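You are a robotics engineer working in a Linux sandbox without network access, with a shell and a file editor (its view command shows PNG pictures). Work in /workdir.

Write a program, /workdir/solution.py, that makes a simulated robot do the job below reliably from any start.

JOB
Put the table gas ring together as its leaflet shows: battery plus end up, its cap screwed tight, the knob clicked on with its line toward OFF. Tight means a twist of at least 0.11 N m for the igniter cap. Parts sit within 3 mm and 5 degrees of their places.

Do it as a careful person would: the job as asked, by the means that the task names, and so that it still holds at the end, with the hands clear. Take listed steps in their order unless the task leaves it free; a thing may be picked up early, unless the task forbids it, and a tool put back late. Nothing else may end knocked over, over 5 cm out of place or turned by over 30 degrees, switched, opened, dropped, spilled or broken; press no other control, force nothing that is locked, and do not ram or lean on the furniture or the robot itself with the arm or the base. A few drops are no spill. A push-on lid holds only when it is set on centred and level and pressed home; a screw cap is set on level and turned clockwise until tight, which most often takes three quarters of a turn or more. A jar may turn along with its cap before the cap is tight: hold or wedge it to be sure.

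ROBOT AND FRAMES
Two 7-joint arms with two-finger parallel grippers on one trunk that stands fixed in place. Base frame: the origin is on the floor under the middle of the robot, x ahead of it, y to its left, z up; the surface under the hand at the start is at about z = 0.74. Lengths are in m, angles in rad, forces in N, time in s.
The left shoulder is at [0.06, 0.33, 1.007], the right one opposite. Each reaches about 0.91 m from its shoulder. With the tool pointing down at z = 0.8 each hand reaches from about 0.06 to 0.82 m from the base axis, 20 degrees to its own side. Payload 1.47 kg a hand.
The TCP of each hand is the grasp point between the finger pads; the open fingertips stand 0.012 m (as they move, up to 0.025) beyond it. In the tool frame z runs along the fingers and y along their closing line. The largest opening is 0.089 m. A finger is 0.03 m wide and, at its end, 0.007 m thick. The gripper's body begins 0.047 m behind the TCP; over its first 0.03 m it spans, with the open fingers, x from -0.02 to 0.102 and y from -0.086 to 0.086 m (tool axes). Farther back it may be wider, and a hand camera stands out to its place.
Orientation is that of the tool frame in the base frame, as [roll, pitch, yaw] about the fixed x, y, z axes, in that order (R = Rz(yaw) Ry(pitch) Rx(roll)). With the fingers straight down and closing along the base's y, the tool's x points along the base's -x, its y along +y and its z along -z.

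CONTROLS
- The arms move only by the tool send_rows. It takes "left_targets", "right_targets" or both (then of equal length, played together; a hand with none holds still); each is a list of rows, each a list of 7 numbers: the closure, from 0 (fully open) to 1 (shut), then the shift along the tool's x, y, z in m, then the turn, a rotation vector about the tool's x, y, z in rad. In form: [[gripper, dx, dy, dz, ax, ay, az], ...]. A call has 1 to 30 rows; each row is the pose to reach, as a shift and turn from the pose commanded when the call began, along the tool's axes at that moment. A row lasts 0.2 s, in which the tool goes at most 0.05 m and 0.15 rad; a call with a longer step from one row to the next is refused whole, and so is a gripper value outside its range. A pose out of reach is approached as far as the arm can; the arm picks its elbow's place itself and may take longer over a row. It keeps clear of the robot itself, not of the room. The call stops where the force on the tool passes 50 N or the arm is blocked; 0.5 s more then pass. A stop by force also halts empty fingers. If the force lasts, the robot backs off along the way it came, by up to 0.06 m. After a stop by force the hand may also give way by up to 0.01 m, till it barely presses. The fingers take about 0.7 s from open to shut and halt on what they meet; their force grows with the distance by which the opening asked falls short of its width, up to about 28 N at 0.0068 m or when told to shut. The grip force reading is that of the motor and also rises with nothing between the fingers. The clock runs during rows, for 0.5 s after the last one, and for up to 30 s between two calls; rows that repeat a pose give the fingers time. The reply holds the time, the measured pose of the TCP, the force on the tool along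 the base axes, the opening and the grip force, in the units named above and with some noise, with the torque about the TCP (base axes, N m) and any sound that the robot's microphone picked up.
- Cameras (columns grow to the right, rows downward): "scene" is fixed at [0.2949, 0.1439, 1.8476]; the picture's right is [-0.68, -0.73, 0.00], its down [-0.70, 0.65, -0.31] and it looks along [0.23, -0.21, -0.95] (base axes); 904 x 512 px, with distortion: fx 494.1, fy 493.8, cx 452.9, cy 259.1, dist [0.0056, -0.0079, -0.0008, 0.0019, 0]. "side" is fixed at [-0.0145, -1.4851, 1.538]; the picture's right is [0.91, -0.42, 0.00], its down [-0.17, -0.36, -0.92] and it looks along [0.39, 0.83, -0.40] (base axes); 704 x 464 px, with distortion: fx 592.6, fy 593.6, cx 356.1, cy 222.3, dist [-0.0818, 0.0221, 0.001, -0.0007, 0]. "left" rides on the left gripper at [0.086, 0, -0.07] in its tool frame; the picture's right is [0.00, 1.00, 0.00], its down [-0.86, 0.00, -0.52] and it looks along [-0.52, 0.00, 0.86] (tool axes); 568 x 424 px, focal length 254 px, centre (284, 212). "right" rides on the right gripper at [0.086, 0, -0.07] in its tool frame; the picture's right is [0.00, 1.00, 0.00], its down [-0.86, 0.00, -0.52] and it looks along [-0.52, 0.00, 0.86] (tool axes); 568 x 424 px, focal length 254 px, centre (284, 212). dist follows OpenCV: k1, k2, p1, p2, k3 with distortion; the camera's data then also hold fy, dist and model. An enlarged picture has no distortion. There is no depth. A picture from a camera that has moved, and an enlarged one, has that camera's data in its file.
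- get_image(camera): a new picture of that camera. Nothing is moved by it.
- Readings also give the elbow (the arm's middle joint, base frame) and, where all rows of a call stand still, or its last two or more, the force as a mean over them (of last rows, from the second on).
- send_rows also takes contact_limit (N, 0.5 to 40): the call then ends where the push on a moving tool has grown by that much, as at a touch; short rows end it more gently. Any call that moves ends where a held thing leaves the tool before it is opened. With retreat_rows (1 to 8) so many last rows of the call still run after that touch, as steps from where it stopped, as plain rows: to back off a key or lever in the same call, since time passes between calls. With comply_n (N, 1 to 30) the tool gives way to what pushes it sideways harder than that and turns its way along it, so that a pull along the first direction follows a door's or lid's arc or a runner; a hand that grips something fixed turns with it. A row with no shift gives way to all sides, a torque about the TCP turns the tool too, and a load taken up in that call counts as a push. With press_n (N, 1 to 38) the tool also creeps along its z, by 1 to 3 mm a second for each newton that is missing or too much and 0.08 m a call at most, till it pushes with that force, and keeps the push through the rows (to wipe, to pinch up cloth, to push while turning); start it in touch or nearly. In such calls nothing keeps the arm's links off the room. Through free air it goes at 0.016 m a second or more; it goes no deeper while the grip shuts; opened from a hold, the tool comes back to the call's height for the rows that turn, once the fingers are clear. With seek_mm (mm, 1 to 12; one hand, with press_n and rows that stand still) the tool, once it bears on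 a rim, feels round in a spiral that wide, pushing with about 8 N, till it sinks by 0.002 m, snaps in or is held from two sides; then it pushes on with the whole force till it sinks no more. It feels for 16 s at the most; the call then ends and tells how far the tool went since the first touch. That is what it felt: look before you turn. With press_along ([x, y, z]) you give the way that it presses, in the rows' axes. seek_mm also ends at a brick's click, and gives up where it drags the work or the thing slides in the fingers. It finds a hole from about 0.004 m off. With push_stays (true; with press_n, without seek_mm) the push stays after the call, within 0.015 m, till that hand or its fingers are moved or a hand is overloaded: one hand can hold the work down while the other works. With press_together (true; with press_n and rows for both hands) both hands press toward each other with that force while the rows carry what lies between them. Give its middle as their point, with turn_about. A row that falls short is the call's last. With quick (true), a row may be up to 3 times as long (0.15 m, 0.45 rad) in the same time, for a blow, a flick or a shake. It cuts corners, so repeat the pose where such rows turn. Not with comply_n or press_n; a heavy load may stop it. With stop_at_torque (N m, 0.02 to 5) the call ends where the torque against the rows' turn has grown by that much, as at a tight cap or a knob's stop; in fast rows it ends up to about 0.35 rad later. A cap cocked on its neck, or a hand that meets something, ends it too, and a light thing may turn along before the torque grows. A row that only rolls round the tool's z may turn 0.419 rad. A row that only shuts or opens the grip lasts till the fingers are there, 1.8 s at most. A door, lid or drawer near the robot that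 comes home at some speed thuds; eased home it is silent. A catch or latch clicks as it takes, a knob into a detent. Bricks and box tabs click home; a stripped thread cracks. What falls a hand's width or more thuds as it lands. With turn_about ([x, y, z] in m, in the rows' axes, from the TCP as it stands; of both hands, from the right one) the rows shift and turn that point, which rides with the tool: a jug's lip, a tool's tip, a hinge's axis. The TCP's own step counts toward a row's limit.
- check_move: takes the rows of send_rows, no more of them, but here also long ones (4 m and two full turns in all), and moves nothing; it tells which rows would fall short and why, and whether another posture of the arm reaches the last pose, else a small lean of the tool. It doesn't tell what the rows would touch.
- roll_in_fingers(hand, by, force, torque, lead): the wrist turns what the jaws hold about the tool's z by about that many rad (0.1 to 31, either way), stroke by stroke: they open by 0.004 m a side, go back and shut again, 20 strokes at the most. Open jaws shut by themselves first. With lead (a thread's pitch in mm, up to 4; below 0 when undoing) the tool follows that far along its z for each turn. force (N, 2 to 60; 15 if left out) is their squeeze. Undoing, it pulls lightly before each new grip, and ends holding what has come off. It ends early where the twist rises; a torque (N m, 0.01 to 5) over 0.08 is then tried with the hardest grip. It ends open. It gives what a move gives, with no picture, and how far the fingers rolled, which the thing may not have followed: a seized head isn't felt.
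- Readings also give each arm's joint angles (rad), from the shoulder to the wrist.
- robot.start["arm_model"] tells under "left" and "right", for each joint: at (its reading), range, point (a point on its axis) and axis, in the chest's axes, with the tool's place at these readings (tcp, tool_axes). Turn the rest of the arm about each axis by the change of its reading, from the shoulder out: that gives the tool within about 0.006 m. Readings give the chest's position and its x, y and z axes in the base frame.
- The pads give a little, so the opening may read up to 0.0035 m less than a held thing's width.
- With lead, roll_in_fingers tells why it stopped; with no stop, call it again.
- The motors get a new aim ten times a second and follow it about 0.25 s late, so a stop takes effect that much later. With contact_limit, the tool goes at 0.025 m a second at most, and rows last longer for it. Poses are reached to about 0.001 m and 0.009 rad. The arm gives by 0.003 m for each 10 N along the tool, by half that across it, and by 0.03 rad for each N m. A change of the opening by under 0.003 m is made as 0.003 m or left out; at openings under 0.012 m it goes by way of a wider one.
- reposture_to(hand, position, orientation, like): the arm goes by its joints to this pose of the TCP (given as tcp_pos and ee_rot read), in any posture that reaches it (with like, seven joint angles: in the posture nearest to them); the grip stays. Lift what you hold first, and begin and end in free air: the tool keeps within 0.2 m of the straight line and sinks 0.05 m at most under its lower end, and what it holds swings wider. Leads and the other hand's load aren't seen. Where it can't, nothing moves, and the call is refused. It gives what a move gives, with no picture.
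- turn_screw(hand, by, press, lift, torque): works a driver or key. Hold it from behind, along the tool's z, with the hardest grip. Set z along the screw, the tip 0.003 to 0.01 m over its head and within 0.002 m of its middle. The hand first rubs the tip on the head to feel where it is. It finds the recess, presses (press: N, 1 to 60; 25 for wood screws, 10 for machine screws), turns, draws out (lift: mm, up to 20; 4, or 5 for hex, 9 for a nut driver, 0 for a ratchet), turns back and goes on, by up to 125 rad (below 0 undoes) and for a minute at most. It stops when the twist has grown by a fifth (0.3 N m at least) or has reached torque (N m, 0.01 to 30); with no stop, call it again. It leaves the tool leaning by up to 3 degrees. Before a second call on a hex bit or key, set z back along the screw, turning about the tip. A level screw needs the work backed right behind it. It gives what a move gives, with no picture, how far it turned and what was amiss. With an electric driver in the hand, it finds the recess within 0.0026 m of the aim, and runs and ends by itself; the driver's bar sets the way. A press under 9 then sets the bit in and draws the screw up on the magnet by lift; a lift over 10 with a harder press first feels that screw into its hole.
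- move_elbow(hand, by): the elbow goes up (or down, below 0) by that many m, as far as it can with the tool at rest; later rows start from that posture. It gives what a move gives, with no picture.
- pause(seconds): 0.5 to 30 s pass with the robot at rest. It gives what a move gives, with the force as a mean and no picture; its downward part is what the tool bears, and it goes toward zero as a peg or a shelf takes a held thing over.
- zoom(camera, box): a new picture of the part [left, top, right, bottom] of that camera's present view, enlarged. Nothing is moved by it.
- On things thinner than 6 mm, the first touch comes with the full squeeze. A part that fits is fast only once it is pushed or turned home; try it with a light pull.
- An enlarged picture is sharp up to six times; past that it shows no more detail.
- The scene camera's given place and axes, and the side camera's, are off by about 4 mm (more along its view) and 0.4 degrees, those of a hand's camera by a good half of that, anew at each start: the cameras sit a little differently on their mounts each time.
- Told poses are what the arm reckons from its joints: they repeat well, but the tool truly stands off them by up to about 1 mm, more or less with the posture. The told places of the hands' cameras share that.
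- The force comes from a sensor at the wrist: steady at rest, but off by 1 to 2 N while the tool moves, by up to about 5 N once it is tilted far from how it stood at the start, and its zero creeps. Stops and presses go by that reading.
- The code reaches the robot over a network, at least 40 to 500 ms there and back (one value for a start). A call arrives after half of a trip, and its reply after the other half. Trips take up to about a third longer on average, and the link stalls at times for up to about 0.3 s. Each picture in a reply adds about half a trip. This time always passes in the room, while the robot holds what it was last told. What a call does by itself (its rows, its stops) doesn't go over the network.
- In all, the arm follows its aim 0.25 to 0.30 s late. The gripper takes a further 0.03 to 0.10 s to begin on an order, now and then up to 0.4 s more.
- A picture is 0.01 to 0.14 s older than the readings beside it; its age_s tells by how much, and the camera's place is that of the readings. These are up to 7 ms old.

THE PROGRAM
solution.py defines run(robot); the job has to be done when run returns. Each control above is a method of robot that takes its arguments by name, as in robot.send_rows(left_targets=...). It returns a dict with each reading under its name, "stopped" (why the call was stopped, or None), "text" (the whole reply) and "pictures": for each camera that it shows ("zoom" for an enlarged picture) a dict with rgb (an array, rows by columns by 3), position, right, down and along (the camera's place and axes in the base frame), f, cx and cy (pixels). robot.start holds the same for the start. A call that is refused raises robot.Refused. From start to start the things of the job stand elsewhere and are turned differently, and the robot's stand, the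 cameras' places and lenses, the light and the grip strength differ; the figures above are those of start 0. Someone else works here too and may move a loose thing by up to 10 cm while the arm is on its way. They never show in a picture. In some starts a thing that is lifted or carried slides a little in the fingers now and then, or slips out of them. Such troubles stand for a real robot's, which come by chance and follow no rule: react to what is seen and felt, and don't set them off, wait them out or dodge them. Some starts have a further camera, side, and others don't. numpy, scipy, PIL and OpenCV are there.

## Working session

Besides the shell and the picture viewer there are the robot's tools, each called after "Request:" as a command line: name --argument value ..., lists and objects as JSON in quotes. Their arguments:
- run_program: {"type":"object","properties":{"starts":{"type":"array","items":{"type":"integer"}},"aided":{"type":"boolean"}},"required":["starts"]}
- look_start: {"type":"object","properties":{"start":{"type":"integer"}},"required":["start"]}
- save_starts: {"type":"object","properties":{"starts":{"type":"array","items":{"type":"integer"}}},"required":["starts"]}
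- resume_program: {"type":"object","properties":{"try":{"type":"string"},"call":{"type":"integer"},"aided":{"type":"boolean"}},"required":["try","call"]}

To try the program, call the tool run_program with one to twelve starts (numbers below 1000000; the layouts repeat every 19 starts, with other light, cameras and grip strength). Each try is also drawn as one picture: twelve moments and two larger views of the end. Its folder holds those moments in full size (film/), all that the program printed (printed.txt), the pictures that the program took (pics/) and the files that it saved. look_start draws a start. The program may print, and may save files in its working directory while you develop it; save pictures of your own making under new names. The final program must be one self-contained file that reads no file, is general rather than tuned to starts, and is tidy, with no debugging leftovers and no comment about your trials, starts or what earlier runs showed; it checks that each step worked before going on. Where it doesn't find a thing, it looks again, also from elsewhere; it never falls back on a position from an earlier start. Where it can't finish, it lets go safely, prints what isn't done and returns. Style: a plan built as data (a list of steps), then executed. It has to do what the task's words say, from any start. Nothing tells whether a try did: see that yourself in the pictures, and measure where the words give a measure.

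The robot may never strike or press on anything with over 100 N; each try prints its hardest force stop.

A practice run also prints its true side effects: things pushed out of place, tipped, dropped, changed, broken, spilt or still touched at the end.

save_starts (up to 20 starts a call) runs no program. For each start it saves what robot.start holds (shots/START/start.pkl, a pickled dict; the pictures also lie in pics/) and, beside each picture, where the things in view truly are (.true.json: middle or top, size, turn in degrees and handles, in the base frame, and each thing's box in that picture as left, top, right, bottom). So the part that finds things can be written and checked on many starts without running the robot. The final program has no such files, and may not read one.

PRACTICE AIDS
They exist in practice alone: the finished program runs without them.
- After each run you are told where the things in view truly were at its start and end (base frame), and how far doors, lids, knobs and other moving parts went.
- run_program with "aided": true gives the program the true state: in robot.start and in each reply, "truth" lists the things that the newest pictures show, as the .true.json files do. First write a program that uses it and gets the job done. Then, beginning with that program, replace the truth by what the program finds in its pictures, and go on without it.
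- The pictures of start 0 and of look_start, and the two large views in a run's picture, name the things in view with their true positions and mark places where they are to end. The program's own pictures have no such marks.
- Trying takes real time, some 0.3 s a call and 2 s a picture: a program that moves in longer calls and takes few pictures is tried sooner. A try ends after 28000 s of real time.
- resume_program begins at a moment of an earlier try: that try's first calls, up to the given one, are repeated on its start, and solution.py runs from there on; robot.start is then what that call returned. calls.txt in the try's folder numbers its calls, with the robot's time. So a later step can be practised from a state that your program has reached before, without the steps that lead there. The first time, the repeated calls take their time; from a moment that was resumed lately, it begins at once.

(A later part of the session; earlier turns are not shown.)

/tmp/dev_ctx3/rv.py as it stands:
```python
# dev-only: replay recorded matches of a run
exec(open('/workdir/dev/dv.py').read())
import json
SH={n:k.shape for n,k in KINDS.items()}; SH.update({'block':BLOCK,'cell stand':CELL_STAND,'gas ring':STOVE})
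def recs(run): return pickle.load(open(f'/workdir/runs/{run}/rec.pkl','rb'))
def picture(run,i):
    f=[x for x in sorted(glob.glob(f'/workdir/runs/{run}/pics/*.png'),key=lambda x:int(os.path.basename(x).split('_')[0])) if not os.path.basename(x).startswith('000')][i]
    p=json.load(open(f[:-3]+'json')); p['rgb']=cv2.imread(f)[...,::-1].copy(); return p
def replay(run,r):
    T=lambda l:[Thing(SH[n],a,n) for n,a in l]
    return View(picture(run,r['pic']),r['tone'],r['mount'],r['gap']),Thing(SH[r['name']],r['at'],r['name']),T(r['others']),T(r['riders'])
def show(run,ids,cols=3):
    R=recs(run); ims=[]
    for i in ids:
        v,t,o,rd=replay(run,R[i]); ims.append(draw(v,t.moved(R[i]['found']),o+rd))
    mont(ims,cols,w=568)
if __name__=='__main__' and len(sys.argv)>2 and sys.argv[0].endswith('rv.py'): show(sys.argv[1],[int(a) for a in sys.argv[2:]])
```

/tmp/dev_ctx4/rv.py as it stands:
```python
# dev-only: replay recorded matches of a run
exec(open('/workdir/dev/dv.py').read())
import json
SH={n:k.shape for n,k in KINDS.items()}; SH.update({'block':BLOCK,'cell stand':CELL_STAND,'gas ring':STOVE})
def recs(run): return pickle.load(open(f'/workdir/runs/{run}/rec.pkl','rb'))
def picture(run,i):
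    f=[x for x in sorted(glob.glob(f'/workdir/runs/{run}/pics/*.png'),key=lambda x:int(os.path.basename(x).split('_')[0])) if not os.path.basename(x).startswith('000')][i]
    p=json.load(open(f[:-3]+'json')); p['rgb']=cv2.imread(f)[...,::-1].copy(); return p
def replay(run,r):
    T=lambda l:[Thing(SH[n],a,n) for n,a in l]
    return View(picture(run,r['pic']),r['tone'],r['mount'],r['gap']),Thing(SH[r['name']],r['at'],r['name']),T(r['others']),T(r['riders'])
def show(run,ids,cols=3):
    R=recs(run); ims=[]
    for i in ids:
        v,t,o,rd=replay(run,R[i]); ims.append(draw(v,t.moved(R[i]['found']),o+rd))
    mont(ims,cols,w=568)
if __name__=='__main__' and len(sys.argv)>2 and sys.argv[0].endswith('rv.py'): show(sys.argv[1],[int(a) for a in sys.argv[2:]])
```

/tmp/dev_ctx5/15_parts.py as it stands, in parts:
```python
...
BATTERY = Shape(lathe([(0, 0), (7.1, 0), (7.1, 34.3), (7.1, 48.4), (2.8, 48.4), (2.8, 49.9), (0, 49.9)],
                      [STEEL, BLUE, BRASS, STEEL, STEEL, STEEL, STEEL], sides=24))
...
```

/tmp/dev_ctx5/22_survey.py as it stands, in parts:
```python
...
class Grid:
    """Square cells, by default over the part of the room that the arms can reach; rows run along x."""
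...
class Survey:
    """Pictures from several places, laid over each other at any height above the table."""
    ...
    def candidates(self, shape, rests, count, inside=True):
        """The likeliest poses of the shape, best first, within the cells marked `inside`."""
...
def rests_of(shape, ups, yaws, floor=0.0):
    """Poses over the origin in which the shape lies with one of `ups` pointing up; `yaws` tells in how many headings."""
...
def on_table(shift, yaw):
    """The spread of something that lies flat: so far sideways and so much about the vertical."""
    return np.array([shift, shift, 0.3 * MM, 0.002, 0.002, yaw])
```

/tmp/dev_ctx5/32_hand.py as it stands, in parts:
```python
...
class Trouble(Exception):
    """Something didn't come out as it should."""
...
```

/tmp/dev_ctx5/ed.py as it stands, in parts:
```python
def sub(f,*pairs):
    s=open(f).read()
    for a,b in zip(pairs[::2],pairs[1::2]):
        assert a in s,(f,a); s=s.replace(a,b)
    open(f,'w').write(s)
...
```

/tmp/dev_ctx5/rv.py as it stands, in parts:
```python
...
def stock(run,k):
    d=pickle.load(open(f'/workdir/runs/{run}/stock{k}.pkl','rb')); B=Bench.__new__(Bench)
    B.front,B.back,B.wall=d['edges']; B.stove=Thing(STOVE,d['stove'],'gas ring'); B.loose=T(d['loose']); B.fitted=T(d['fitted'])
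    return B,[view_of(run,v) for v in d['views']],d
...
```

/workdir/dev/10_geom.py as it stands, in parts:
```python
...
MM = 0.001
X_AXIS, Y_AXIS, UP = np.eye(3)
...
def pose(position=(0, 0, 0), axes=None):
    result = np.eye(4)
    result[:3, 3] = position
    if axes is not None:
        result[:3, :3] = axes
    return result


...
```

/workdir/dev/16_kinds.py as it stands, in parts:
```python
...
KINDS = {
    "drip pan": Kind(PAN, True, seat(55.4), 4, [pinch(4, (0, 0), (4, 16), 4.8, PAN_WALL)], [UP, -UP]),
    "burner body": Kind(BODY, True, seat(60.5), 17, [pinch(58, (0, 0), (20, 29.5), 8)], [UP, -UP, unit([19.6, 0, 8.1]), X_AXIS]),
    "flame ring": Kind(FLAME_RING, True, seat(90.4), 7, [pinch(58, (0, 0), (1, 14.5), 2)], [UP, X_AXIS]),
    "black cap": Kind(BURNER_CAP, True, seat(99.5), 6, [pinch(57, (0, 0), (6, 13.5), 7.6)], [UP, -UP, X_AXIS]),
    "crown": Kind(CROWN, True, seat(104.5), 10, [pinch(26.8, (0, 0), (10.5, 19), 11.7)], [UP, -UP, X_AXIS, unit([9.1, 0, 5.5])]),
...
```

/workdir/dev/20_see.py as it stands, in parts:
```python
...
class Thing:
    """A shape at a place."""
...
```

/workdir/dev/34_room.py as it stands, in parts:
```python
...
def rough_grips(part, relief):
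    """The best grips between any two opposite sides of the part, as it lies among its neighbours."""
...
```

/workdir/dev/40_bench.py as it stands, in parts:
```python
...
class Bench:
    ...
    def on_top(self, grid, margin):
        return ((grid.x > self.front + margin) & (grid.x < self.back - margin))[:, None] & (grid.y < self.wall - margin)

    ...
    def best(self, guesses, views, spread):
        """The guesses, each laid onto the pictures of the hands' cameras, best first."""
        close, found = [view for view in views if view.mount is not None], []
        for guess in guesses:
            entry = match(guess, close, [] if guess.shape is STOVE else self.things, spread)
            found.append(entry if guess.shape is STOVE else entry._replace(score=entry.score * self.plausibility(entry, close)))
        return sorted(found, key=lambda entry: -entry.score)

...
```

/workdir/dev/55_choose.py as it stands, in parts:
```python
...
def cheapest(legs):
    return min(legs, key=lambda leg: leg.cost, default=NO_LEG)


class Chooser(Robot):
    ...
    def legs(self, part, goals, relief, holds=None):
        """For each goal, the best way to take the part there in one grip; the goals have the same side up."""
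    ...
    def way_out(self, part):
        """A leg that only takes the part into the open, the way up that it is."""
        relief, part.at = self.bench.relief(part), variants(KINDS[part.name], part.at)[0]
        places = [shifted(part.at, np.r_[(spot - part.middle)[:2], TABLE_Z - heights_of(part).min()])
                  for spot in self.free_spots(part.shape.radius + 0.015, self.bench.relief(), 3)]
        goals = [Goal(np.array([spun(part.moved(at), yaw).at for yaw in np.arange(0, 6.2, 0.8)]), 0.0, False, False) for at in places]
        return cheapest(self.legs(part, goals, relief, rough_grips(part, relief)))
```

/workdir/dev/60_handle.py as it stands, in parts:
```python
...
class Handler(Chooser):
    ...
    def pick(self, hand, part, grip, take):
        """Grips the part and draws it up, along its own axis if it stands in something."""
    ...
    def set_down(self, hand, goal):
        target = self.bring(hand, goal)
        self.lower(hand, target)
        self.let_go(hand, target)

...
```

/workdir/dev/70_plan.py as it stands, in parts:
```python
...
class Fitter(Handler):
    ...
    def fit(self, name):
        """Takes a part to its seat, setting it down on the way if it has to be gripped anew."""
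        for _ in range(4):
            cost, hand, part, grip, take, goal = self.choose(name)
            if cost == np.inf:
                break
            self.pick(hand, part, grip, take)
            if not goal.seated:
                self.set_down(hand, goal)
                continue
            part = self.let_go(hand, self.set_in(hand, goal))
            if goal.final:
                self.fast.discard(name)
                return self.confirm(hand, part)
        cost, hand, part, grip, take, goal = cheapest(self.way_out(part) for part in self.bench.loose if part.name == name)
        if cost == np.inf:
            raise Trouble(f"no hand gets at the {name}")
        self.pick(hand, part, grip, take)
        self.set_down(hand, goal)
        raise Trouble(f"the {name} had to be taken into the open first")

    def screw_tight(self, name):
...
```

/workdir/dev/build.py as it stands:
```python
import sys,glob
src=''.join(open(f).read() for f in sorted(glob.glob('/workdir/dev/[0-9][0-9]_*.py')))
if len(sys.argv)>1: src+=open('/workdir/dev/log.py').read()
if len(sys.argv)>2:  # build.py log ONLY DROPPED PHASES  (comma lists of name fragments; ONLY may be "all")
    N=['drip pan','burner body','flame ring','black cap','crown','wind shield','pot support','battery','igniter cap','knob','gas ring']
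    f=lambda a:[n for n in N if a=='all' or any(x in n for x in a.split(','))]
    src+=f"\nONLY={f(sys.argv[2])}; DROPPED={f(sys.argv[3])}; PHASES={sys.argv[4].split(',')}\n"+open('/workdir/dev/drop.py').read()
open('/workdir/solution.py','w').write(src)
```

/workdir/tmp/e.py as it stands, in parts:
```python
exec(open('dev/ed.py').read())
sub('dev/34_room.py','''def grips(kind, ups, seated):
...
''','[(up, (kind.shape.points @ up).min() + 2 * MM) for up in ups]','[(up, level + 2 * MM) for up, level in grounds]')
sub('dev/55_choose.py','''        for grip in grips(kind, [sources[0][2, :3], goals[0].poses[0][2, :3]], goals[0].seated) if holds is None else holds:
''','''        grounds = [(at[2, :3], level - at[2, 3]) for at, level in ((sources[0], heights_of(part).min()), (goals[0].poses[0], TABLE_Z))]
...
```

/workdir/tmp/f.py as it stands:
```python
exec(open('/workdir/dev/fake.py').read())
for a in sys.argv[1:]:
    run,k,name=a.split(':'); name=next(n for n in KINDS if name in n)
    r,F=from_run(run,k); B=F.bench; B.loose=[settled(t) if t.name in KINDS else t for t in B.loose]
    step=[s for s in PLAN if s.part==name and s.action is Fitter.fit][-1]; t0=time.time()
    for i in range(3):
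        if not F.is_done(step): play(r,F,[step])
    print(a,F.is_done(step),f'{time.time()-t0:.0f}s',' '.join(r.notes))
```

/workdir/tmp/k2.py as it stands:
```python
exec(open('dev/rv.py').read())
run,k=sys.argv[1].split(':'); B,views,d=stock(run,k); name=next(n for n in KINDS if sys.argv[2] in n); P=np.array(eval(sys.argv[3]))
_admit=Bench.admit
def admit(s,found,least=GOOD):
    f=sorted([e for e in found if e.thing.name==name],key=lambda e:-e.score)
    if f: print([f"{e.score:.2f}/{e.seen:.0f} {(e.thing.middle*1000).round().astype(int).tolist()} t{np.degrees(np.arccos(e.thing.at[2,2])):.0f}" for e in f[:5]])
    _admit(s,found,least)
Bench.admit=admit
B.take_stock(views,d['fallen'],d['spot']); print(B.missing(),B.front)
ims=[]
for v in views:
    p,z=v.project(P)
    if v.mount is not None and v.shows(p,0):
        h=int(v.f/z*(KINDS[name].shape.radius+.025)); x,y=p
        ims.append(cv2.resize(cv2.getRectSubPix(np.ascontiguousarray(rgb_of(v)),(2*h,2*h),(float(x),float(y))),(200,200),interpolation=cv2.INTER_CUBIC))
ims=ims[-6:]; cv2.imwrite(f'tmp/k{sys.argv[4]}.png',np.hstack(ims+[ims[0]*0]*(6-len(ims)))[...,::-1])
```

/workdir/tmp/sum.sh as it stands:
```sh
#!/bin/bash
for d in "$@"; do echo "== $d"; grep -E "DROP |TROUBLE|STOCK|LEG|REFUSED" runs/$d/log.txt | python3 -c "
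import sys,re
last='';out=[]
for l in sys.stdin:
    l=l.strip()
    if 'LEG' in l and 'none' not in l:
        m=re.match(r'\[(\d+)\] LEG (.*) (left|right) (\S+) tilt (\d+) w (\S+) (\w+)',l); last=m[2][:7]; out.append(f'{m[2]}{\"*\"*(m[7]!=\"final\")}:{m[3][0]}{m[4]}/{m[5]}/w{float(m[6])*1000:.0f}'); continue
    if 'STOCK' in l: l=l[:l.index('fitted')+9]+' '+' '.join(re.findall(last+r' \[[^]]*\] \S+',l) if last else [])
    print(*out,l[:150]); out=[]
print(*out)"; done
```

```bash
cd /workdir && python3 - <<'E'
exec(open('dev/ed.py').read())
sub('dev/70_plan.py','''        cost, hand, part, grip, take, goal = cheapest(self.way_out(part) for part in self.bench.loose if part.name == name)
        if cost == np.inf:
            raise Trouble(f"no hand gets at the {name}")
        self.pick(hand, part, grip, take)
        self.set_down(hand, goal)
        raise Trouble(f"the {name} had to be taken into the open first")
''','''        self.make_room(name)

    def make_room(self, name):
        """Takes a part that is hemmed in into the open, or else the nearest of the parts round it."""
        def distance(thing):
            return min(np.linalg.norm(thing.middle - part.middle) for part in self.bench.loose if part.name == name)

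        near = [thing for thing in self.bench.loose if thing.name in KINDS and distance(thing) < thing.shape.radius + 0.07]
        for thing in sorted(near, key=distance):
            if thing.name != "pot support" or thing.at[2, 2] < 0.9:
                cost, hand, part, grip, take, goal = self.way_out(thing)
                if cost < np.inf:
                    self.pick(hand, part, grip, take)
                    self.set_down(hand, goal)
                    raise Trouble(f"the {part.name} had to be taken into the open first")
        raise Trouble(f"no hand gets at the {name}")
''')
sub('dev/55_choose.py','''        return cheapest(self.legs(part, goals, relief, rough_grips(part, relief)))''','''        return cheapest(self.legs(part, goals, relief) + self.legs(part, goals, relief, rough_grips(part, relief)))''')
E
python3 tmp/f.py 021_start55:2:batt
python3 dev/build.py log pan,body,flame,black,crown,shield pan,body,flame,black,crown,shield lift,lift,way
```

```text
021_start55:2:batt True 11s none !!battery: the igniter cap had to be taken into the open first none !!battery: the battery had to be taken into the open first batt*:r5.2/30 batt:l0.3/0
```

Request:
run_program --starts '[57,67,69,70]' --aided true

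```text
start 57: the program ran to its end; ended at 1176 s after 569 calls; force stops 0; side effects: none; picture: runs/022_start57/film.png
truly, at the start (base frame, m): drip pan middle [0.674, 0.287, 0.748], turned -119.0 degrees; burner body middle [0.626, -0.274, 0.758], turned 4.0 degrees; brass flame ring middle [0.57, -0.183, 0.747], turned 82.0 degrees; black burner cap middle [0.502, -0.346, 0.747], turned -84.0 degrees; small brass crown middle [0.836, -0.347, 0.751], turned 23.0 degrees; wind shield ring middle [0.478, 0.303, 0.76], turned -15.0 degrees; pot support middle [0.725, -0.184, 0.789], turned -3.0 degrees; pot support middle [0.722, -0.236, 0.789], turned -3.0 degrees; pot support middle [0.72, -0.288, 0.789], turned -3.0 degrees; pot support middle [0.717, -0.34, 0.789], turned -3.0 degrees; battery middle [0.46, -0.25, 0.765], turned 121.0 degrees; igniter cap middle [0.524, 0.191, 0.755], turned -109.0 degrees; gas knob middle [0.444, -0.145, 0.754], turned -164.0 degrees; wooden cell stand middle [0.465, -0.04, 0.75], turned -90.0 degrees; table gas ring middle [0.641, 0.01, 0.784], turned -90.0 degrees; pump head middle [0.486, -0.535, 0.751], turned -90.0 degrees
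truly, at the end (base frame, m): drip pan middle [0.63, 0.039, 0.804], turned -168.0 degrees; burner body middle [0.63, 0.04, 0.819], turned 165.0 degrees; brass flame ring middle [0.63, 0.04, 0.838], turned 125.0 degrees; black burner cap middle [0.63, 0.04, 0.847], turned -130.0 degrees; small brass crown middle [0.63, 0.04, 0.856], turned 125.0 degrees; wind shield ring middle [0.63, 0.04, 0.819], turned -73.0 degrees; pot support middle [0.725, -0.184, 0.789], turned -3.0 degrees; pot support middle [0.722, -0.236, 0.789], turned -3.0 degrees; pot support middle [0.72, -0.288, 0.789], turned -3.0 degrees; pot support middle [0.717, -0.34, 0.789], turned -3.0 degrees; battery middle [0.46, -0.25, 0.765], turned 121.0 degrees; igniter cap middle [0.524, 0.191, 0.755], turned -109.0 degrees; gas knob middle [0.444, -0.145, 0.754], turned -164.0 degrees; pump head middle [0.486, -0.535, 0.751], turned -90.0 degrees; pump head middle [0.486, -0.62, 0.751], turned -90.0 degrees
lay the drip pan round the jet: the drip pan slipped out of the fingers
set the burner body on the jet: the burner body slipped out of the fingers
set the flame ring on the burner body: the flame ring slipped out of the fingers
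set the black cap on the flame ring: the black cap slipped out of the fingers
set the crown in the black cap: the crown slipped out of the fingers
stand the wind shield in the drip pan: the wind shield slipped out of the fingers
the gas ring is put together

start 67: the program ran to its end; ended at 1014 s after 550 calls; force stops 0; side effects: none; picture: runs/022_start67/film.png
truly, at the start (base frame, m): drip pan middle [0.588, 0.351, 0.748], turned -95.0 degrees; burner body middle [0.52, -0.14, 0.758], turned -91.0 degrees; brass flame ring middle [0.51, -0.251, 0.747], turned 138.0 degrees; black burner cap middle [0.403, -0.173, 0.747], turned -41.0 degrees; small brass crown middle [0.541, -0.383, 0.751], turned -32.0 degrees; wind shield ring middle [0.397, 0.297, 0.76], turned -56.0 degrees; pot support middle [0.619, -0.128, 0.789], turned 7.0 degrees; pot support middle [0.625, -0.18, 0.789], turned 7.0 degrees; pot support middle [0.632, -0.231, 0.789], turned 7.0 degrees; pot support middle [0.639, -0.283, 0.789], turned 7.0 degrees; battery middle [0.325, 0.163, 0.765], turned -75.0 degrees; igniter cap middle [0.343, 0.102, 0.755], turned -146.0 degrees; gas knob middle [0.419, -0.268, 0.754], turned 1.0 degrees; table gas ring middle [0.541, 0.06, 0.784], turned -90.0 degrees; soap pump middle [0.605, -0.48, 0.824], turned -90.0 degrees; wooden cell stand middle [0.365, 0.01, 0.75], turned -90.0 degrees
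truly, at the end (base frame, m): drip pan middle [0.531, 0.09, 0.804], turned -65.0 degrees; burner body middle [0.53, 0.09, 0.819], turned 87.0 degrees; brass flame ring middle [0.531, 0.09, 0.838], turned 135.0 degrees; black burner cap middle [0.53, 0.09, 0.847], turned -168.0 degrees; small brass crown middle [0.53, 0.09, 0.856], turned -30.0 degrees; wind shield ring middle [0.53, 0.09, 0.819], turned -116.0 degrees; pot support middle [0.619, -0.128, 0.789], turned 7.0 degrees; pot support middle [0.625, -0.18, 0.789], turned 7.0 degrees; pot support middle [0.632, -0.231, 0.789], turned 7.0 degrees; pot support middle [0.639, -0.283, 0.789], turned 7.0 degrees; battery middle [0.325, 0.163, 0.765], turned -75.0 degrees; igniter cap middle [0.343, 0.102, 0.755], turned -146.0 degrees; gas knob middle [0.419, -0.268, 0.754], turned 1.0 degrees; pump head middle [0.386, -0.485, 0.751], turned -90.0 degrees; soap pump middle [0.605, -0.48, 0.824], turned -90.0 degrees; pump head middle [0.386, -0.57, 0.751], turned -90.0 degrees
lay the drip pan round the jet: the drip pan slipped out of the fingers
set the burner body on the jet: the burner body slipped out of the fingers
set the flame ring on the burner body: the flame ring slipped out of the fingers
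set the black cap on the flame ring: the black cap slipped out of the fingers
set the crown in the black cap: the crown slipped out of the fingers
stand the wind shield in the drip pan: the wind shield slipped out of the fingers
the gas ring is put together

start 69: the program ran to its end; ended at 949 s after 487 calls; force stops 0; side effects: none; picture: runs/022_start69/film.png
truly, at the start (base frame, m): drip pan middle [0.564, 0.379, 0.748], turned 108.0 degrees; burner body middle [0.473, -0.11, 0.758], turned -97.0 degrees; brass flame ring middle [0.367, -0.122, 0.747], turned -138.0 degrees; black burner cap middle [0.702, -0.2, 0.747], turned -50.0 degrees; small brass crown middle [0.389, -0.321, 0.751], turned -123.0 degrees; wind shield ring middle [0.356, 0.417, 0.76], turned 125.0 degrees; pot support middle [0.576, -0.075, 0.789], turned 5.0 degrees; pot support middle [0.581, -0.126, 0.789], turned 5.0 degrees; pot support middle [0.586, -0.178, 0.789], turned 5.0 degrees; pot support middle [0.591, -0.23, 0.789], turned 5.0 degrees; battery middle [0.314, 0.063, 0.765], turned 72.0 degrees; igniter cap middle [0.347, -0.038, 0.755], turned 21.0 degrees; gas knob middle [0.417, -0.239, 0.754], turned 30.0 degrees; table gas ring middle [0.541, 0.11, 0.784], turned -90.0 degrees; wooden cell stand middle [0.365, 0.06, 0.75], turned -90.0 degrees; wooden drying block middle [0.589, -0.152, 0.754], turned -85.0 degrees
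truly, at the end (base frame, m): drip pan middle [0.529, 0.14, 0.804], turned 70.0 degrees; burner body middle [0.53, 0.14, 0.819], turned -91.0 degrees; brass flame ring middle [0.531, 0.14, 0.838], turned -122.0 degrees; black burner cap middle [0.53, 0.141, 0.847], turned -8.0 degrees; small brass crown middle [0.53, 0.141, 0.856], turned -127.0 degrees; wind shield ring middle [0.53, 0.14, 0.819], turned 104.0 degrees; pot support middle [0.576, -0.075, 0.789], turned 5.0 degrees; pot support middle [0.581, -0.126, 0.789], turned 5.0 degrees; pot support middle [0.586, -0.178, 0.789], turned 5.0 degrees; pot support middle [0.591, -0.23, 0.789], turned 5.0 degrees; battery middle [0.314, 0.063, 0.765], turned 72.0 degrees; igniter cap middle [0.347, -0.038, 0.755], turned 21.0 degrees; gas knob middle [0.417, -0.239, 0.754], turned 30.0 degrees; pump head middle [0.386, -0.435, 0.751], turned -90.0 degrees; pump head middle [0.386, -0.52, 0.751], turned -90.0 degrees; soap pump middle [0.605, -0.43, 0.824], turned -90.0 degrees
lay the drip pan round the jet: the drip pan slipped out of the fingers
lay the drip pan round the jet: the fingers missed the drip pan
set the burner body on the jet: the burner body slipped out of the fingers
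set the flame ring on the burner body: the flame ring slipped out of the fingers
set the black cap on the flame ring: the black cap slipped out of the fingers
set the crown in the black cap: the crown slipped out of the fingers
stand the wind shield in the drip pan: the wind shield slipped out of the fingers
the gas ring is put together

start 70: the program ran to its end; ended at 856 s after 448 calls; force stops 0; side effects: none; picture: runs/022_start70/film.png
truly, at the start (base frame, m): drip pan middle [0.586, 0.394, 0.748], turned -94.0 degrees; burner body middle [0.323, -0.04, 0.758], turned -88.0 degrees; brass flame ring middle [0.401, -0.321, 0.747], turned -175.0 degrees; black burner cap middle [0.502, -0.339, 0.747], turned -23.0 degrees; small brass crown middle [0.602, -0.326, 0.751], turned 119.0 degrees; wind shield ring middle [0.403, 0.375, 0.76], turned -162.0 degrees; pot support middle [0.555, -0.09, 0.789], turned 0.0 degrees; pot support middle [0.555, -0.142, 0.789], turned 0.0 degrees; pot support middle [0.555, -0.194, 0.789], turned 0.0 degrees; pot support middle [0.555, -0.246, 0.789], turned 0.0 degrees; battery middle [0.264, 0.045, 0.765], turned -149.0 degrees; igniter cap middle [0.274, 0.313, 0.755], turned -180.0 degrees; gas knob middle [0.392, -0.131, 0.754], turned -124.0 degrees; table gas ring middle [0.491, 0.11, 0.784], turned -90.0 degrees; wooden cell stand middle [0.315, 0.06, 0.75], turned -90.0 degrees; soap pump middle [0.555, -0.43, 0.824], turned -90.0 degrees
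truly, at the end (base frame, m): drip pan middle [0.479, 0.14, 0.804], turned 111.0 degrees; burner body middle [0.48, 0.14, 0.819], turned -129.0 degrees; brass flame ring middle [0.48, 0.14, 0.838], turned -179.0 degrees; black burner cap middle [0.48, 0.141, 0.847], turned 8.0 degrees; small brass crown middle [0.481, 0.14, 0.856], turned -154.0 degrees; wind shield ring middle [0.48, 0.14, 0.819], turned -165.0 degrees; pot support middle [0.555, -0.09, 0.789], turned 0.0 degrees; pot support middle [0.555, -0.142, 0.789], turned 0.0 degrees; pot support middle [0.555, -0.194, 0.789], turned 0.0 degrees; pot support middle [0.555, -0.246, 0.789], turned 0.0 degrees; battery middle [0.264, 0.045, 0.765], turned -149.0 degrees; igniter cap middle [0.274, 0.313, 0.755], turned -180.0 degrees; gas knob middle [0.392, -0.131, 0.754], turned -124.0 degrees; soap pump middle [0.555, -0.43, 0.824], turned -90.0 degrees; soap pump middle [0.555, -0.49, 0.824], turned -90.0 degrees; pump head middle [0.336, -0.435, 0.751], turned -90.0 degrees
lay the drip pan round the jet: the drip pan slipped out of the fingers
set the burner body on the jet: the burner body slipped out of the fingers
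set the flame ring on the burner body: the flame ring slipped out of the fingers
set the black cap on the flame ring: the black cap slipped out of the fingers
set the crown in the black cap: the crown slipped out of the fingers
stand the wind shield in the drip pan: the wind shield slipped out of the fingers
the gas ring is put together
```

```bash
cd /workdir && tmp/sum.sh 022_start57 022_start67 022_start69 022_start70 | grep -v "slipped out" | cut -c1-130 | paste - - | cut -c1-200; grep -B14 "fingers missed" runs/022_start69/log.txt | cut -c1-170
```

```text
== 022_start57	[37] STOCK missing ['battery'] 46 s fitted 0  
[101] STOCK missing [] 71 s fitted 0  	drip pan:l1.4/10/w4 [149] DROP drip pan [676. 286. 834.]
[197] STOCK missing ['battery'] 89 s fitted 0  drip pa [675, 283, 749] 1.00;	[282] STOCK missing [] 115 s fitted 0  drip pa [675, 283, 749] 1.00;
drip pan:l1.4/10/w4 burner body:r0.1/0/w58 [362] DROP burner body [ 627. -275.  820.]	[416] STOCK missing [] 56 s fitted 1  burner  [632, -291, 766] 0.38;
burner body:r3.4/25/w58 flame ring:r1.0/0/w58 [503] DROP flame ring [ 570. -182.  835.]	[555] STOCK missing [] 58 s fitted 2  flame r [574, -181, 748] 1.00;
flame ring:r1.0/0/w58 black cap:r1.3/0/w57 [640] DROP black cap [ 501. -347.  839.]	[696] STOCK missing [] 37 s fitted 3  black c [497, -340, 748] 1.00;
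black cap:r1.3/0/w57 crown:r3.6/29/w27 [778] DROP crown [ 837. -347.  831.]	[826] STOCK missing ['battery'] 44 s fitted 4  crown [836, -359, 752] 0.52;
[902] STOCK missing [] 58 s fitted 4  crown [836, -359, 752] 0.52;	crown*:r7.3/12/w27 crown*:r4.6/30/w27 crown:r0.9/0/w27 wind shield:l1.6/0/w4 [1046] DROP wind shield [480. 303. 825.]
[1097] STOCK missing [] 31 s fitted 5  wind sh [493, 283, 760] 1.00;	wind shield:l1.4/0/w4
== 022_start67	[26] STOCK missing ['battery'] 51 s fitted 0  
[80] STOCK missing ['battery'] 83 s fitted 0  	drip pan:l1.5/10/w4 [126] DROP drip pan [581. 315. 842.]
[171] STOCK missing [] 83 s fitted 0  drip pa [576, 312, 749] 1.00	drip pan:l2.3/10/w4 burner body:l0.1/0/w58 [253] DROP burner body [ 520. -140.  828.]
[294] STOCK missing [] 88 s fitted 1  burner  [529, -216, 762] -0.97;	burner body*:r7.0/60/w58 [340] REFUSED reposture_to it found no way there; nothing moved {'position': [0.504, -0.152, 0.815], 'lik
[340] TROUBLE the right arm refused: it found no way there; nothing moved	burner body:r2.3/25/w58 flame ring:r1.1/0/w58 [399] DROP flame ring [543.  38. 876.]
[453] STOCK missing [] 47 s fitted 2  flame r [543, 37, 829] 0.94;	flame ring:l1.4/20/w58 black cap:l1.0/0/w57 [528] DROP black cap [ 403. -174.  836.]
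[570] STOCK missing [] 50 s fitted 3  black c [431, -179, 748] -1.00;	black cap*:l9.4/59/w57 black cap*:l4.4/30/w57 [652] REFUSED reposture_to it found no way there; nothing moved {'position': [0.457,
[652] TROUBLE the left arm refused: it found no way there; nothing moved	black cap:l1.1/0/w57 crown:r1.1/0/w27 [718] DROP crown [ 542. -381.  841.]
[759] STOCK missing [] 34 s fitted 4  crown [649, -346, 753] -0.00	crown*:r5.6/14/w27 crown*:l4.7/30/w27 [836] REFUSED reposture_to it found no way there; nothing moved {'position': [0.432, -0.15, 
[836] TROUBLE the left arm refused: it found no way there; nothing moved	crown:l0.9/0/w27 wind shield:l2.0/15/w4 [893] DROP wind shield [395. 298. 822.]
[940] STOCK missing [] 33 s fitted 5  wind sh [374, 279, 760] 1.00	wind shield:l1.9/0/w4
== 022_start69	[29] STOCK missing [] 42 s fitted 0  
drip pan:l1.3/10/w4 [77] DROP drip pan [562. 379. 831.]	[123] STOCK missing [] 67 s fitted 0  drip pa [565, 377, 749] 1.00;
drip pan:l1.3/10/w4 [164] TROUBLE the fingers missed the drip pan	[209] STOCK missing [] 79 s fitted 0  drip pa [501, 392, 749] 1.00;
drip pan:l1.3/10/w4 burner body:l0.1/0/w58 [294] DROP burner body [493. -64. 846.]	[344] STOCK missing [] 88 s fitted 1  burner  [495, -72, 758] 1.00;
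burner body:l1.2/0/w58 flame ring:l1.0/0/w58 [434] DROP flame ring [ 367. -122.  820.]	[481] STOCK missing [] 56 s fitted 2  flame r [369, -122, 748] 1.00;
flame ring:l1.0/0/w58 black cap:r1.0/0/w57 [565] DROP black cap [ 702. -200.  830.]	[616] STOCK missing [] 57 s fitted 3  black c [703, -195, 748] 1.00;
black cap:r1.0/0/w57 crown:r1.7/0/w27 [704] DROP crown [499. -19. 892.]	[749] STOCK missing [] 40 s fitted 4  crown [501, -19, 806] 1.00;
crown:r0.8/0/w27 wind shield:l1.9/14/w4 [834] DROP wind shield [423. 364. 900.]	[880] STOCK missing [] 38 s fitted 5  wind sh [411, 310, 760] 1.00;
wind shield:l1.6/0/w4	== 022_start70
[30] STOCK missing ['battery'] 50 s fitted 0  	[84] STOCK missing [] 68 s fitted 0  
drip pan:l1.9/10/w4 [137] DROP drip pan [485. 138. 998.]	[185] STOCK missing [] 86 s fitted 0  drip pa [478, 130, 804] 1.00;
drip pan:l1.3/10/w4 burner body:l0.3/0/w58 [259] DROP burner body [322. -41. 820.]	[298] STOCK missing [] 81 s fitted 1  burner  [300, -27, 766] 0.38;
burner body:r2.0/39/w58 flame ring:r1.7/0/w58 [374] DROP flame ring [ 400. -321.  834.]	[418] STOCK missing [] 40 s fitted 2  flame r [409, -331, 748] 1.00;
flame ring:r1.7/0/w58 black cap:r1.3/0/w57 [503] DROP black cap [ 501. -339.  820.]	[544] STOCK missing [] 37 s fitted 3  black c [504, -337, 748] 1.00;
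black cap:r1.3/0/w57 crown:r0.9/0/w27 [620] DROP crown [ 601. -324.  818.]	[664] STOCK missing [] 31 s fitted 4  crown [615, -322, 752] 0.52;
crown:r3.2/13/w27 wind shield:l1.7/0/w4 [739] DROP wind shield [403. 374. 825.]	[786] STOCK missing [] 39 s fitted 5  wind sh [411, 349, 760] 1.00;
wind shield:l1.8/0/w4	
[106]   #58 repo r [ 339.7 -450.1 1130. ] F [0.  0.  0.1] g 88.9  
[108]   #59 repo l [ 500.5  287.9 1061.7] F [-0.1 -0.6  0.1] g 88.9  
[110]   #60 repo l [618.3 229.5 995.1] F [-0.3 -0.4 -0.4] g 88.9  
[114]   #62 repo l [ 651.   327.3 1084. ] F [-0.2 -0.2 -0.2] g 88.4  
[117]   #64 repo l [ 600.6  330.  1009.7] F [ 0.  -0.6 -0.2] g 88.9  
[123]   #66 repo l [ 480.8  264.7 1057.2] F [-0.1 -0.5 -0.1] g 88.9  
[123] STOCK missing [] 67 s fitted 0 flame r [366, -123, 748] 1.00; crown [390, -322, 751] 1.00; knob [417, -239, 754] 1.00; black c [702, -199, 748] 1.00; burner  [472, 
[123] LEG drip pan left 1.3 tilt 10 w 0.004 final [529. 140. 795.] 1 s
[155]   #69 repo l [621.5 318.9 868.4] F [-0.4 -0.3 -0.5] g 88.9  
[157]   #70 send l [621.4 318.8 868.6] F [-0.2 -0.5 -0.4] g 17.7  
[157]      see1x1 drip pan 0.82 211 moved [ 0.1 -0.7 -0.2 -0.  -0.  -0. ] ERR [-1.6 -0.8  0.3] tilt 0/0.0
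[158]   #72 send l [621.8 317.5 868.5] F [-0.3 -0.3 -0.4] g 17.7  
[163]   #73 send l [621.2 317.2 770.4] F [-0.8 -0.1 -0.2] g 17.7 {'contact_limit': 5.0} 
[164]   #74 send l [621.2 317.2 770.7] F [-0.7 -0.1  0. ] g 0.0  
[164] TROUBLE the fingers missed the drip pan
```

```bash
cd /workdir && cat dev/22_survey.py
```

```text
# ---------------------------------------------------------------- searching the table

class Grid:
    """Square cells, by default over the part of the room that the arms can reach; rows run along x."""

    def __init__(self, cell, low=(0.1, -0.85), high=(1.05, 0.75)):
        self.cell, self.low = cell, np.array(low)
        self.shape = tuple(np.ceil((high - self.low) / cell).astype(int))
        self.x, self.y = (self.low[k] + cell * np.arange(self.shape[k]) for k in (0, 1))

    def index(self, points):
        cells = ((points[..., :2] - self.low) / self.cell + 0.5).astype(int)
        return np.clip(cells[..., 0], 0, self.shape[0] - 1), np.clip(cells[..., 1], 0, self.shape[1] - 1)

    def heights(self, things):
        """How far these things reach above the table on each cell."""
        heights = np.zeros(self.shape, np.float32)
        for thing in things:
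            points = carry(thing.at, skin(thing.shape, 2 * MM))
            np.maximum.at(heights, self.index(points), (points[:, 2] - TABLE_Z).astype(np.float32))
        return heights


@lru_cache(maxsize=256)
def skin(shape, spacing):
    """Points all over the shape and along its edges, about `spacing` apart."""
    points = np.vstack([shape.along_creases(spacing), shape.scatter(int(shape.area.sum() / spacing ** 2))[0]])
    return points[np.unique(np.round(points / (0.4 * spacing)), axis=0, return_index=True)[1]]


@lru_cache(maxsize=None)
def probes(shape):
    """Points just inside the shape, the ways they face and their paints; and points round it that are empty."""
    dense, face = shape.scatter(8000)
    rarity = np.bincount(shape.paint[face])[shape.paint[face]] ** -0.7
    chosen = np.searchsorted(np.cumsum(rarity), (np.arange(150) + 0.5) / 150 * rarity.sum())
    points, normal, paint = dense[chosen], shape.normal[face[chosen]], shape.paint[face[chosen]]
    gap = np.clip(0.15 * shape.radius, 6 * MM, 15 * MM)
    halo = points + normal * gap
    free = cKDTree(dense).query(halo)[0] > 0.75 * gap
    return points - normal * MM, normal, paint, halo[free], paint[free]


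def distinct(shape, scored_poses, count):
    """The best poses that differ from each other, three to a place at most."""
    chosen = []
    for _, at in sorted(scored_poses, key=lambda entry: -entry[0])[:400]:
        turns = [np.linalg.norm(twist_between(at, other)[3:]) for other in chosen
                 if np.linalg.norm(carry(at, shape.middle) - carry(other, shape.middle)) < 0.02]
        if len(turns) < 3 and min(turns, default=1) > 0.6:
            chosen.append(at)
            if len(chosen) == count:
                break
    return chosen


class Survey:
    """Pictures from several places, laid over each other at any height above the table."""

    def __init__(self, views, known, grid, see_over=False):
        self.views, self.known, self.grid = views, known, grid
        self.covers = [view.cover(known, see_over) for view in views]
        self.cache = {}

    def overlay(self, paint, height):
        """For each cell: how many pictures show it, and its mean and least likeness to the paint in them."""
        count, total, least = np.zeros((3, *self.grid.shape), np.float32) + np.float32([0, 0, 1])[:, None, None]
        for view, cover in zip(self.views, self.covers):
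            origin = np.r_[self.grid.low, TABLE_Z + height] - view.eye[:3, 3]
            if origin[2] > -0.05:
                continue
            lens = np.array([[view.f, 0, view.centre[0]], [0, view.f, view.centre[1]], [0, 0, 1]])
            warp = lens @ view.eye[:3, :3].T @ np.c_[Y_AXIS * self.grid.cell, X_AXIS * self.grid.cell, origin]
            hidden, likeness = (cv2.warpPerspective(image, warp, self.grid.shape[::-1], borderValue=1, flags=mode | cv2.WARP_INVERSE_MAP)
                                for image, mode in ((cover, cv2.INTER_NEAREST), (view.paints[paint], cv2.INTER_LINEAR)))
            shown = hidden < height
            count += shown
            total += likeness * shown
            least = np.minimum(least, likeness + ~shown)
        return count, total / (count + 0.3), least * (count > 0)

    def sweep(self, shape, rest):
        """For each cell: how well the pictures agree with the shape lying there as in `rest`."""
        inside, normal, inside_paint, halo, halo_paint = probes(shape)
        inside, halo, pad = carry(rest, inside), carry(rest, halo), int(2 * shape.radius / self.grid.cell) + 8
        seen = (normal @ rest[2, :3] > -0.5) & (inside_paint != ANY)
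        beside = (cKDTree(carry(rest, shape.scatter(3000)[0])[:, :2]).query(halo[:, :2])[0] > 4 * MM) & (halo_paint != ANY)
        halo[:, 2] = np.maximum(halo[:, 2], 0)
        score = np.zeros(self.grid.shape, np.float32)
        for points, paints, gain in ((inside[seen], inside_paint[seen], 1), (halo[beside], halo_paint[beside], -1)):
            for (i, j, level), paint in zip(np.round(points / self.grid.cell).astype(int), paints):
                if (paint, level, pad) not in self.cache:
                    self.cache[paint, level, pad] = np.pad(self.overlay(paint, level * self.grid.cell)[1], pad)
                score += self.cache[paint, level, pad][pad + i:, pad + j:][:score.shape[0], :score.shape[1]] * (gain / len(points))
        return score

    def candidates(self, shape, rests, count, inside=True):
        """The likeliest poses of the shape, best first, within the cells marked `inside`."""
        found = []
        for rest in rests:
            score = self.sweep(shape, rest) * inside
            rows, columns = np.nonzero((score == cv2.dilate(score, np.ones((9, 9)))) & (score > 0.05))
            found += [(score[i, j], shifted(rest, (self.grid.x[i], self.grid.y[j], TABLE_Z))) for i, j in zip(rows, columns)]
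        self.cache.clear()
        return distinct(shape, found, count)

    def landings(self, shape, attitudes, count):
        """The likeliest poses of a shape that has come down on the known things in about one of these attitudes."""
        body, _, body_paint, halo, halo_paint = probes(shape)
        creases = shape.along_creases(MM)
        creases = creases[np.linspace(0, len(creases) - 1, 70).astype(int)]
        groups = [(body[::2], body_paint[::2], 1), (halo[::3], halo_paint[::3], -1), (creases, EDGE, 1.5), (halo[1::3], EDGE, -1)]
        points = np.vstack([group[0] for group in groups]) - shape.middle
        gains = np.concatenate([[gain / len(spots)] * len(spots) for spots, _, gain in groups]).astype(np.float32)
        paints, layer = np.unique(np.concatenate([np.broadcast_to(paint, len(spots)) for spots, paint, _ in groups]),
                                  return_inverse=True)
        cell, (rows, columns) = self.grid.cell, self.grid.shape
        pad, levels = int((shape.radius + 0.015) / cell) + 1, int(0.2 / cell)
        volume = np.array([[self.overlay(paint, level * cell)[1] for level in range(levels)] for paint in paints])
        volume = np.pad(volume, ((0, 0), (pad, 2 * pad), (0, 0), (0, 0)))
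        ground = cv2.erode(self.grid.heights(self.known), np.ones((2, 2), np.uint8)).ravel()
        cells = np.arange(rows * columns, dtype=np.int32).reshape(rows, columns)[pad:-pad, pad:-pad].ravel()

        def landed(axes):
            turned = points @ axes.T
            i, j, k = np.round(turned / cell).astype(np.int32).T
            solid = (i * columns + j)[gains > 0]
            lift = (ground[cells + solid[:, None]] - turned[gains > 0, 2:].astype(np.float32)).max(axis=0)
            offsets = ((layer * volume.shape[1] + pad + k) * rows + i) * columns + j
            score = gains @ volume.take(offsets[:, None] + cells + np.round(lift / cell).astype(np.int32) * rows * columns, mode="clip")
            best = score.argmax()
            middle = self.grid.x[cells[best] // columns], self.grid.y[cells[best] % columns], TABLE_Z + lift[best]
            return score[best], pose(middle - axes @ shape.middle, axes)

        found = [landed(axes) for axes in attitudes]
        found += [landed(turn(0.1 * nudge[:3]) @ at[:3, :3]) for at in distinct(shape, found, count) for nudge in SCATTER[:30]]
        return distinct(shape, found, count)

    def table_edges(self):
        """The x of the table's front and back edges and the y of its left end."""
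        count, likeness, _ = self.overlay(TABLE, 0)
        bare = cv2.morphologyEx((likeness > 0.3).astype(np.uint8), cv2.MORPH_OPEN, np.ones((3, 3), np.uint8))
        columns, rows = bare[:, bare.sum(axis=0) * self.grid.cell > 0.15], bare[bare.sum(axis=1) * self.grid.cell > 0.2]
        return (np.percentile(self.grid.x[columns.argmax(axis=0)], 40),
                np.percentile(self.grid.x[-1 - columns[::-1].argmax(axis=0)], 80),
                np.percentile(self.grid.y[-1 - rows[:, ::-1].argmax(axis=1)], 75))

    def clutter(self, inside):
        """How high things that aren't known may stand on each cell: as high as no picture sees the table past them."""
        count, _, least = self.overlay(SHINY, 0.003)
        foot = (count >= 2) & (least > 0.5) & inside
        heights, unbroken = foot * np.float32(0.015), foot.copy()
        for height in np.arange(0.015, 0.28, 0.01):
            count, _, least = self.overlay(SHINY, height)
            unbroken &= (least > 0.5) | (count == 0)
            heights[unbroken | (foot & (count >= 4) & (least > 0.5))] = height + 0.01
        heights = cv2.morphologyEx(cv2.medianBlur(heights, 3), cv2.MORPH_CLOSE, np.ones((11, 11), np.uint8))
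        return cv2.morphologyEx(heights, cv2.MORPH_OPEN, np.ones((3, 3), np.uint8))


def rests_of(shape, ups, yaws, floor=0.0):
    """Poses over the origin in which the shape lies with one of `ups` pointing up; `yaws` tells in how many headings."""
    result = []
    for up, count in zip(ups, yaws):
        axes = Rotation.align_vectors([UP], [up])[0].as_matrix()
        for yaw in np.arange(count) * 2 * np.pi / count:
            turned = turn(UP * yaw) @ axes
            middle = turned @ shape.middle
            result.append(pose((-middle[0], -middle[1], floor - (shape.points @ turned[2]).min()), turned))
    return result


def attitudes_of(kind):
    """Turns of a part that come near any in which it may lie."""
    if not kind.round:
        return Rotation.random(1200, random_state=0).as_matrix()
    tilts = np.linspace(0, np.arccos(min(up[2] for up in kind.ups)), 600)
    return [turn(tilt * np.array([np.cos(2.4 * k), np.sin(2.4 * k), 0])) for k, tilt in enumerate(tilts)]


def on_table(shift, yaw):
    """The spread of something that lies flat: so far sideways and so much about the vertical."""
    return np.array([shift, shift, 0.3 * MM, 0.002, 0.002, yaw])
```

```bash
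cd /workdir && (python3 tmp/k2.py 022_start57:1 batt "[.46,-.25,.765]" 0 | cut -c1-250 & python3 tmp/k2.py 022_start67:2 batt "[.325,.163,.765]" 1 | cut -c1-250; wait); python3 tmp/k2.py 022_start70:1 batt "[.264,.045,.765]" 2 | cut -c1-250; python3 -c "
import cv2,numpy as np
cv2.imwrite('tmp/m.png',np.vstack([cv2.imread(f'tmp/k{i}.png') for i in range(3)]))"
```

```text
['0.16/69 [1044, 296, 765] t0', '0.15/67 [1026, 248, 765] t0', '0.09/63 [859, -686, 765] t0', '0.09/91 [865, -664, 765] t0']
['0.19/79 [553, -28, 837] t168', '0.17/71 [681, -93, 833] t5', '0.17/87 [551, -31, 836] t9', '0.17/73 [679, -92, 838] t8', '0.16/69 [1044, 296, 765] t0']
['battery'] 0.388
['0.13/150 [742, -772, 765] t0', '0.09/246 [744, -608, 765] t0', '0.08/202 [744, -692, 765] t0', '0.08/162 [874, 391, 765] t0']
['0.19/132 [640, -20, 752] t100', '0.13/196 [636, -43, 782] t156', '0.13/237 [638, -38, 788] t157', '0.13/150 [742, -772, 765] t0', '0.13/150 [742, -772, 765] t0']
['battery'] 0.29200000000000004
['0.11/92 [692, -721, 765] t0', '0.09/115 [717, -559, 765] t0', '0.07/93 [560, -849, 765] t0', '0.06/85 [713, -646, 765] t0']
['0.18/128 [586, 16, 785] t147', '0.18/129 [530, 9, 837] t6', '0.18/115 [531, 8, 827] t7', '0.17/130 [529, 9, 841] t6', '0.12/72 [848, 320, 765] t180']
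['battery'] 0.232
```

View /workdir/tmp/m.png

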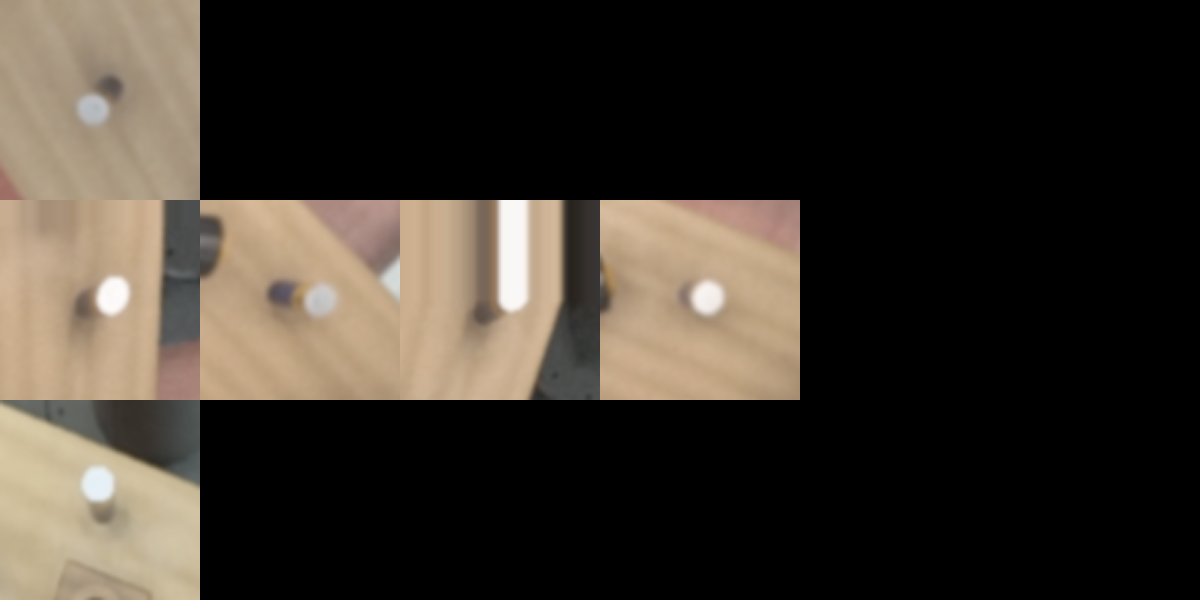

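```bash
cd /workdir && grep -n -A1 "^OUTLOOKS" /tmp/dev_ctx5/50_work.py; cat > tmp/g.py <<'E'
exec(open('dev/rv.py').read())
for a,P in (('022_start57:1',[.46,-.25]),('022_start67:1',[.325,.163]),('022_start67:2',[.325,.163]),('022_start70:1',[.264,.045]),('021_start56:1',[.417,.157])):
    run,k=a.split(':'); B,views,d=stock(run,k); B.loose=[]; close=[v for v in views if v.mount is not None]
    for vs in (close,views):
        S=Survey(vs,B.things,Grid(3*MM)); c=S.candidates(BATTERY,rests_of(BATTERY,[UP],[1]),60,B.on_top(S.grid,0))
        print(a,len(c),[(i,(at[:2,3]*1000).round()) for i,at in enumerate(c) if np.linalg.norm(at[:2,3]-P)<.015],end=' ')
    e=B.best([Thing(BATTERY,pose([*P,.74]),'battery')],close,on_table(3*MM,.15))[0]; print(round(e.score,2),int(e.seen))
E
python3 tmp/g.py
```

```text
022_start57:1 60 [] 022_start57:1 60 [] 0.16 32
022_start67:1 60 [(6, array([325., 161.]))] 022_start67:1 60 [] 0.4 88
022_start67:2 60 [(11, array([325., 161.]))] 022_start67:2 60 [] 0.37 144
022_start70:1 60 [(24, array([262.,  44.]))] 022_start70:1 60 [(5, array([259.,  41.]))] 0.25 44
021_start56:1 60 [(7, array([418., 158.]))] 021_start56:1 60 [(36, array([421., 149.]))] 0.45 59
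```

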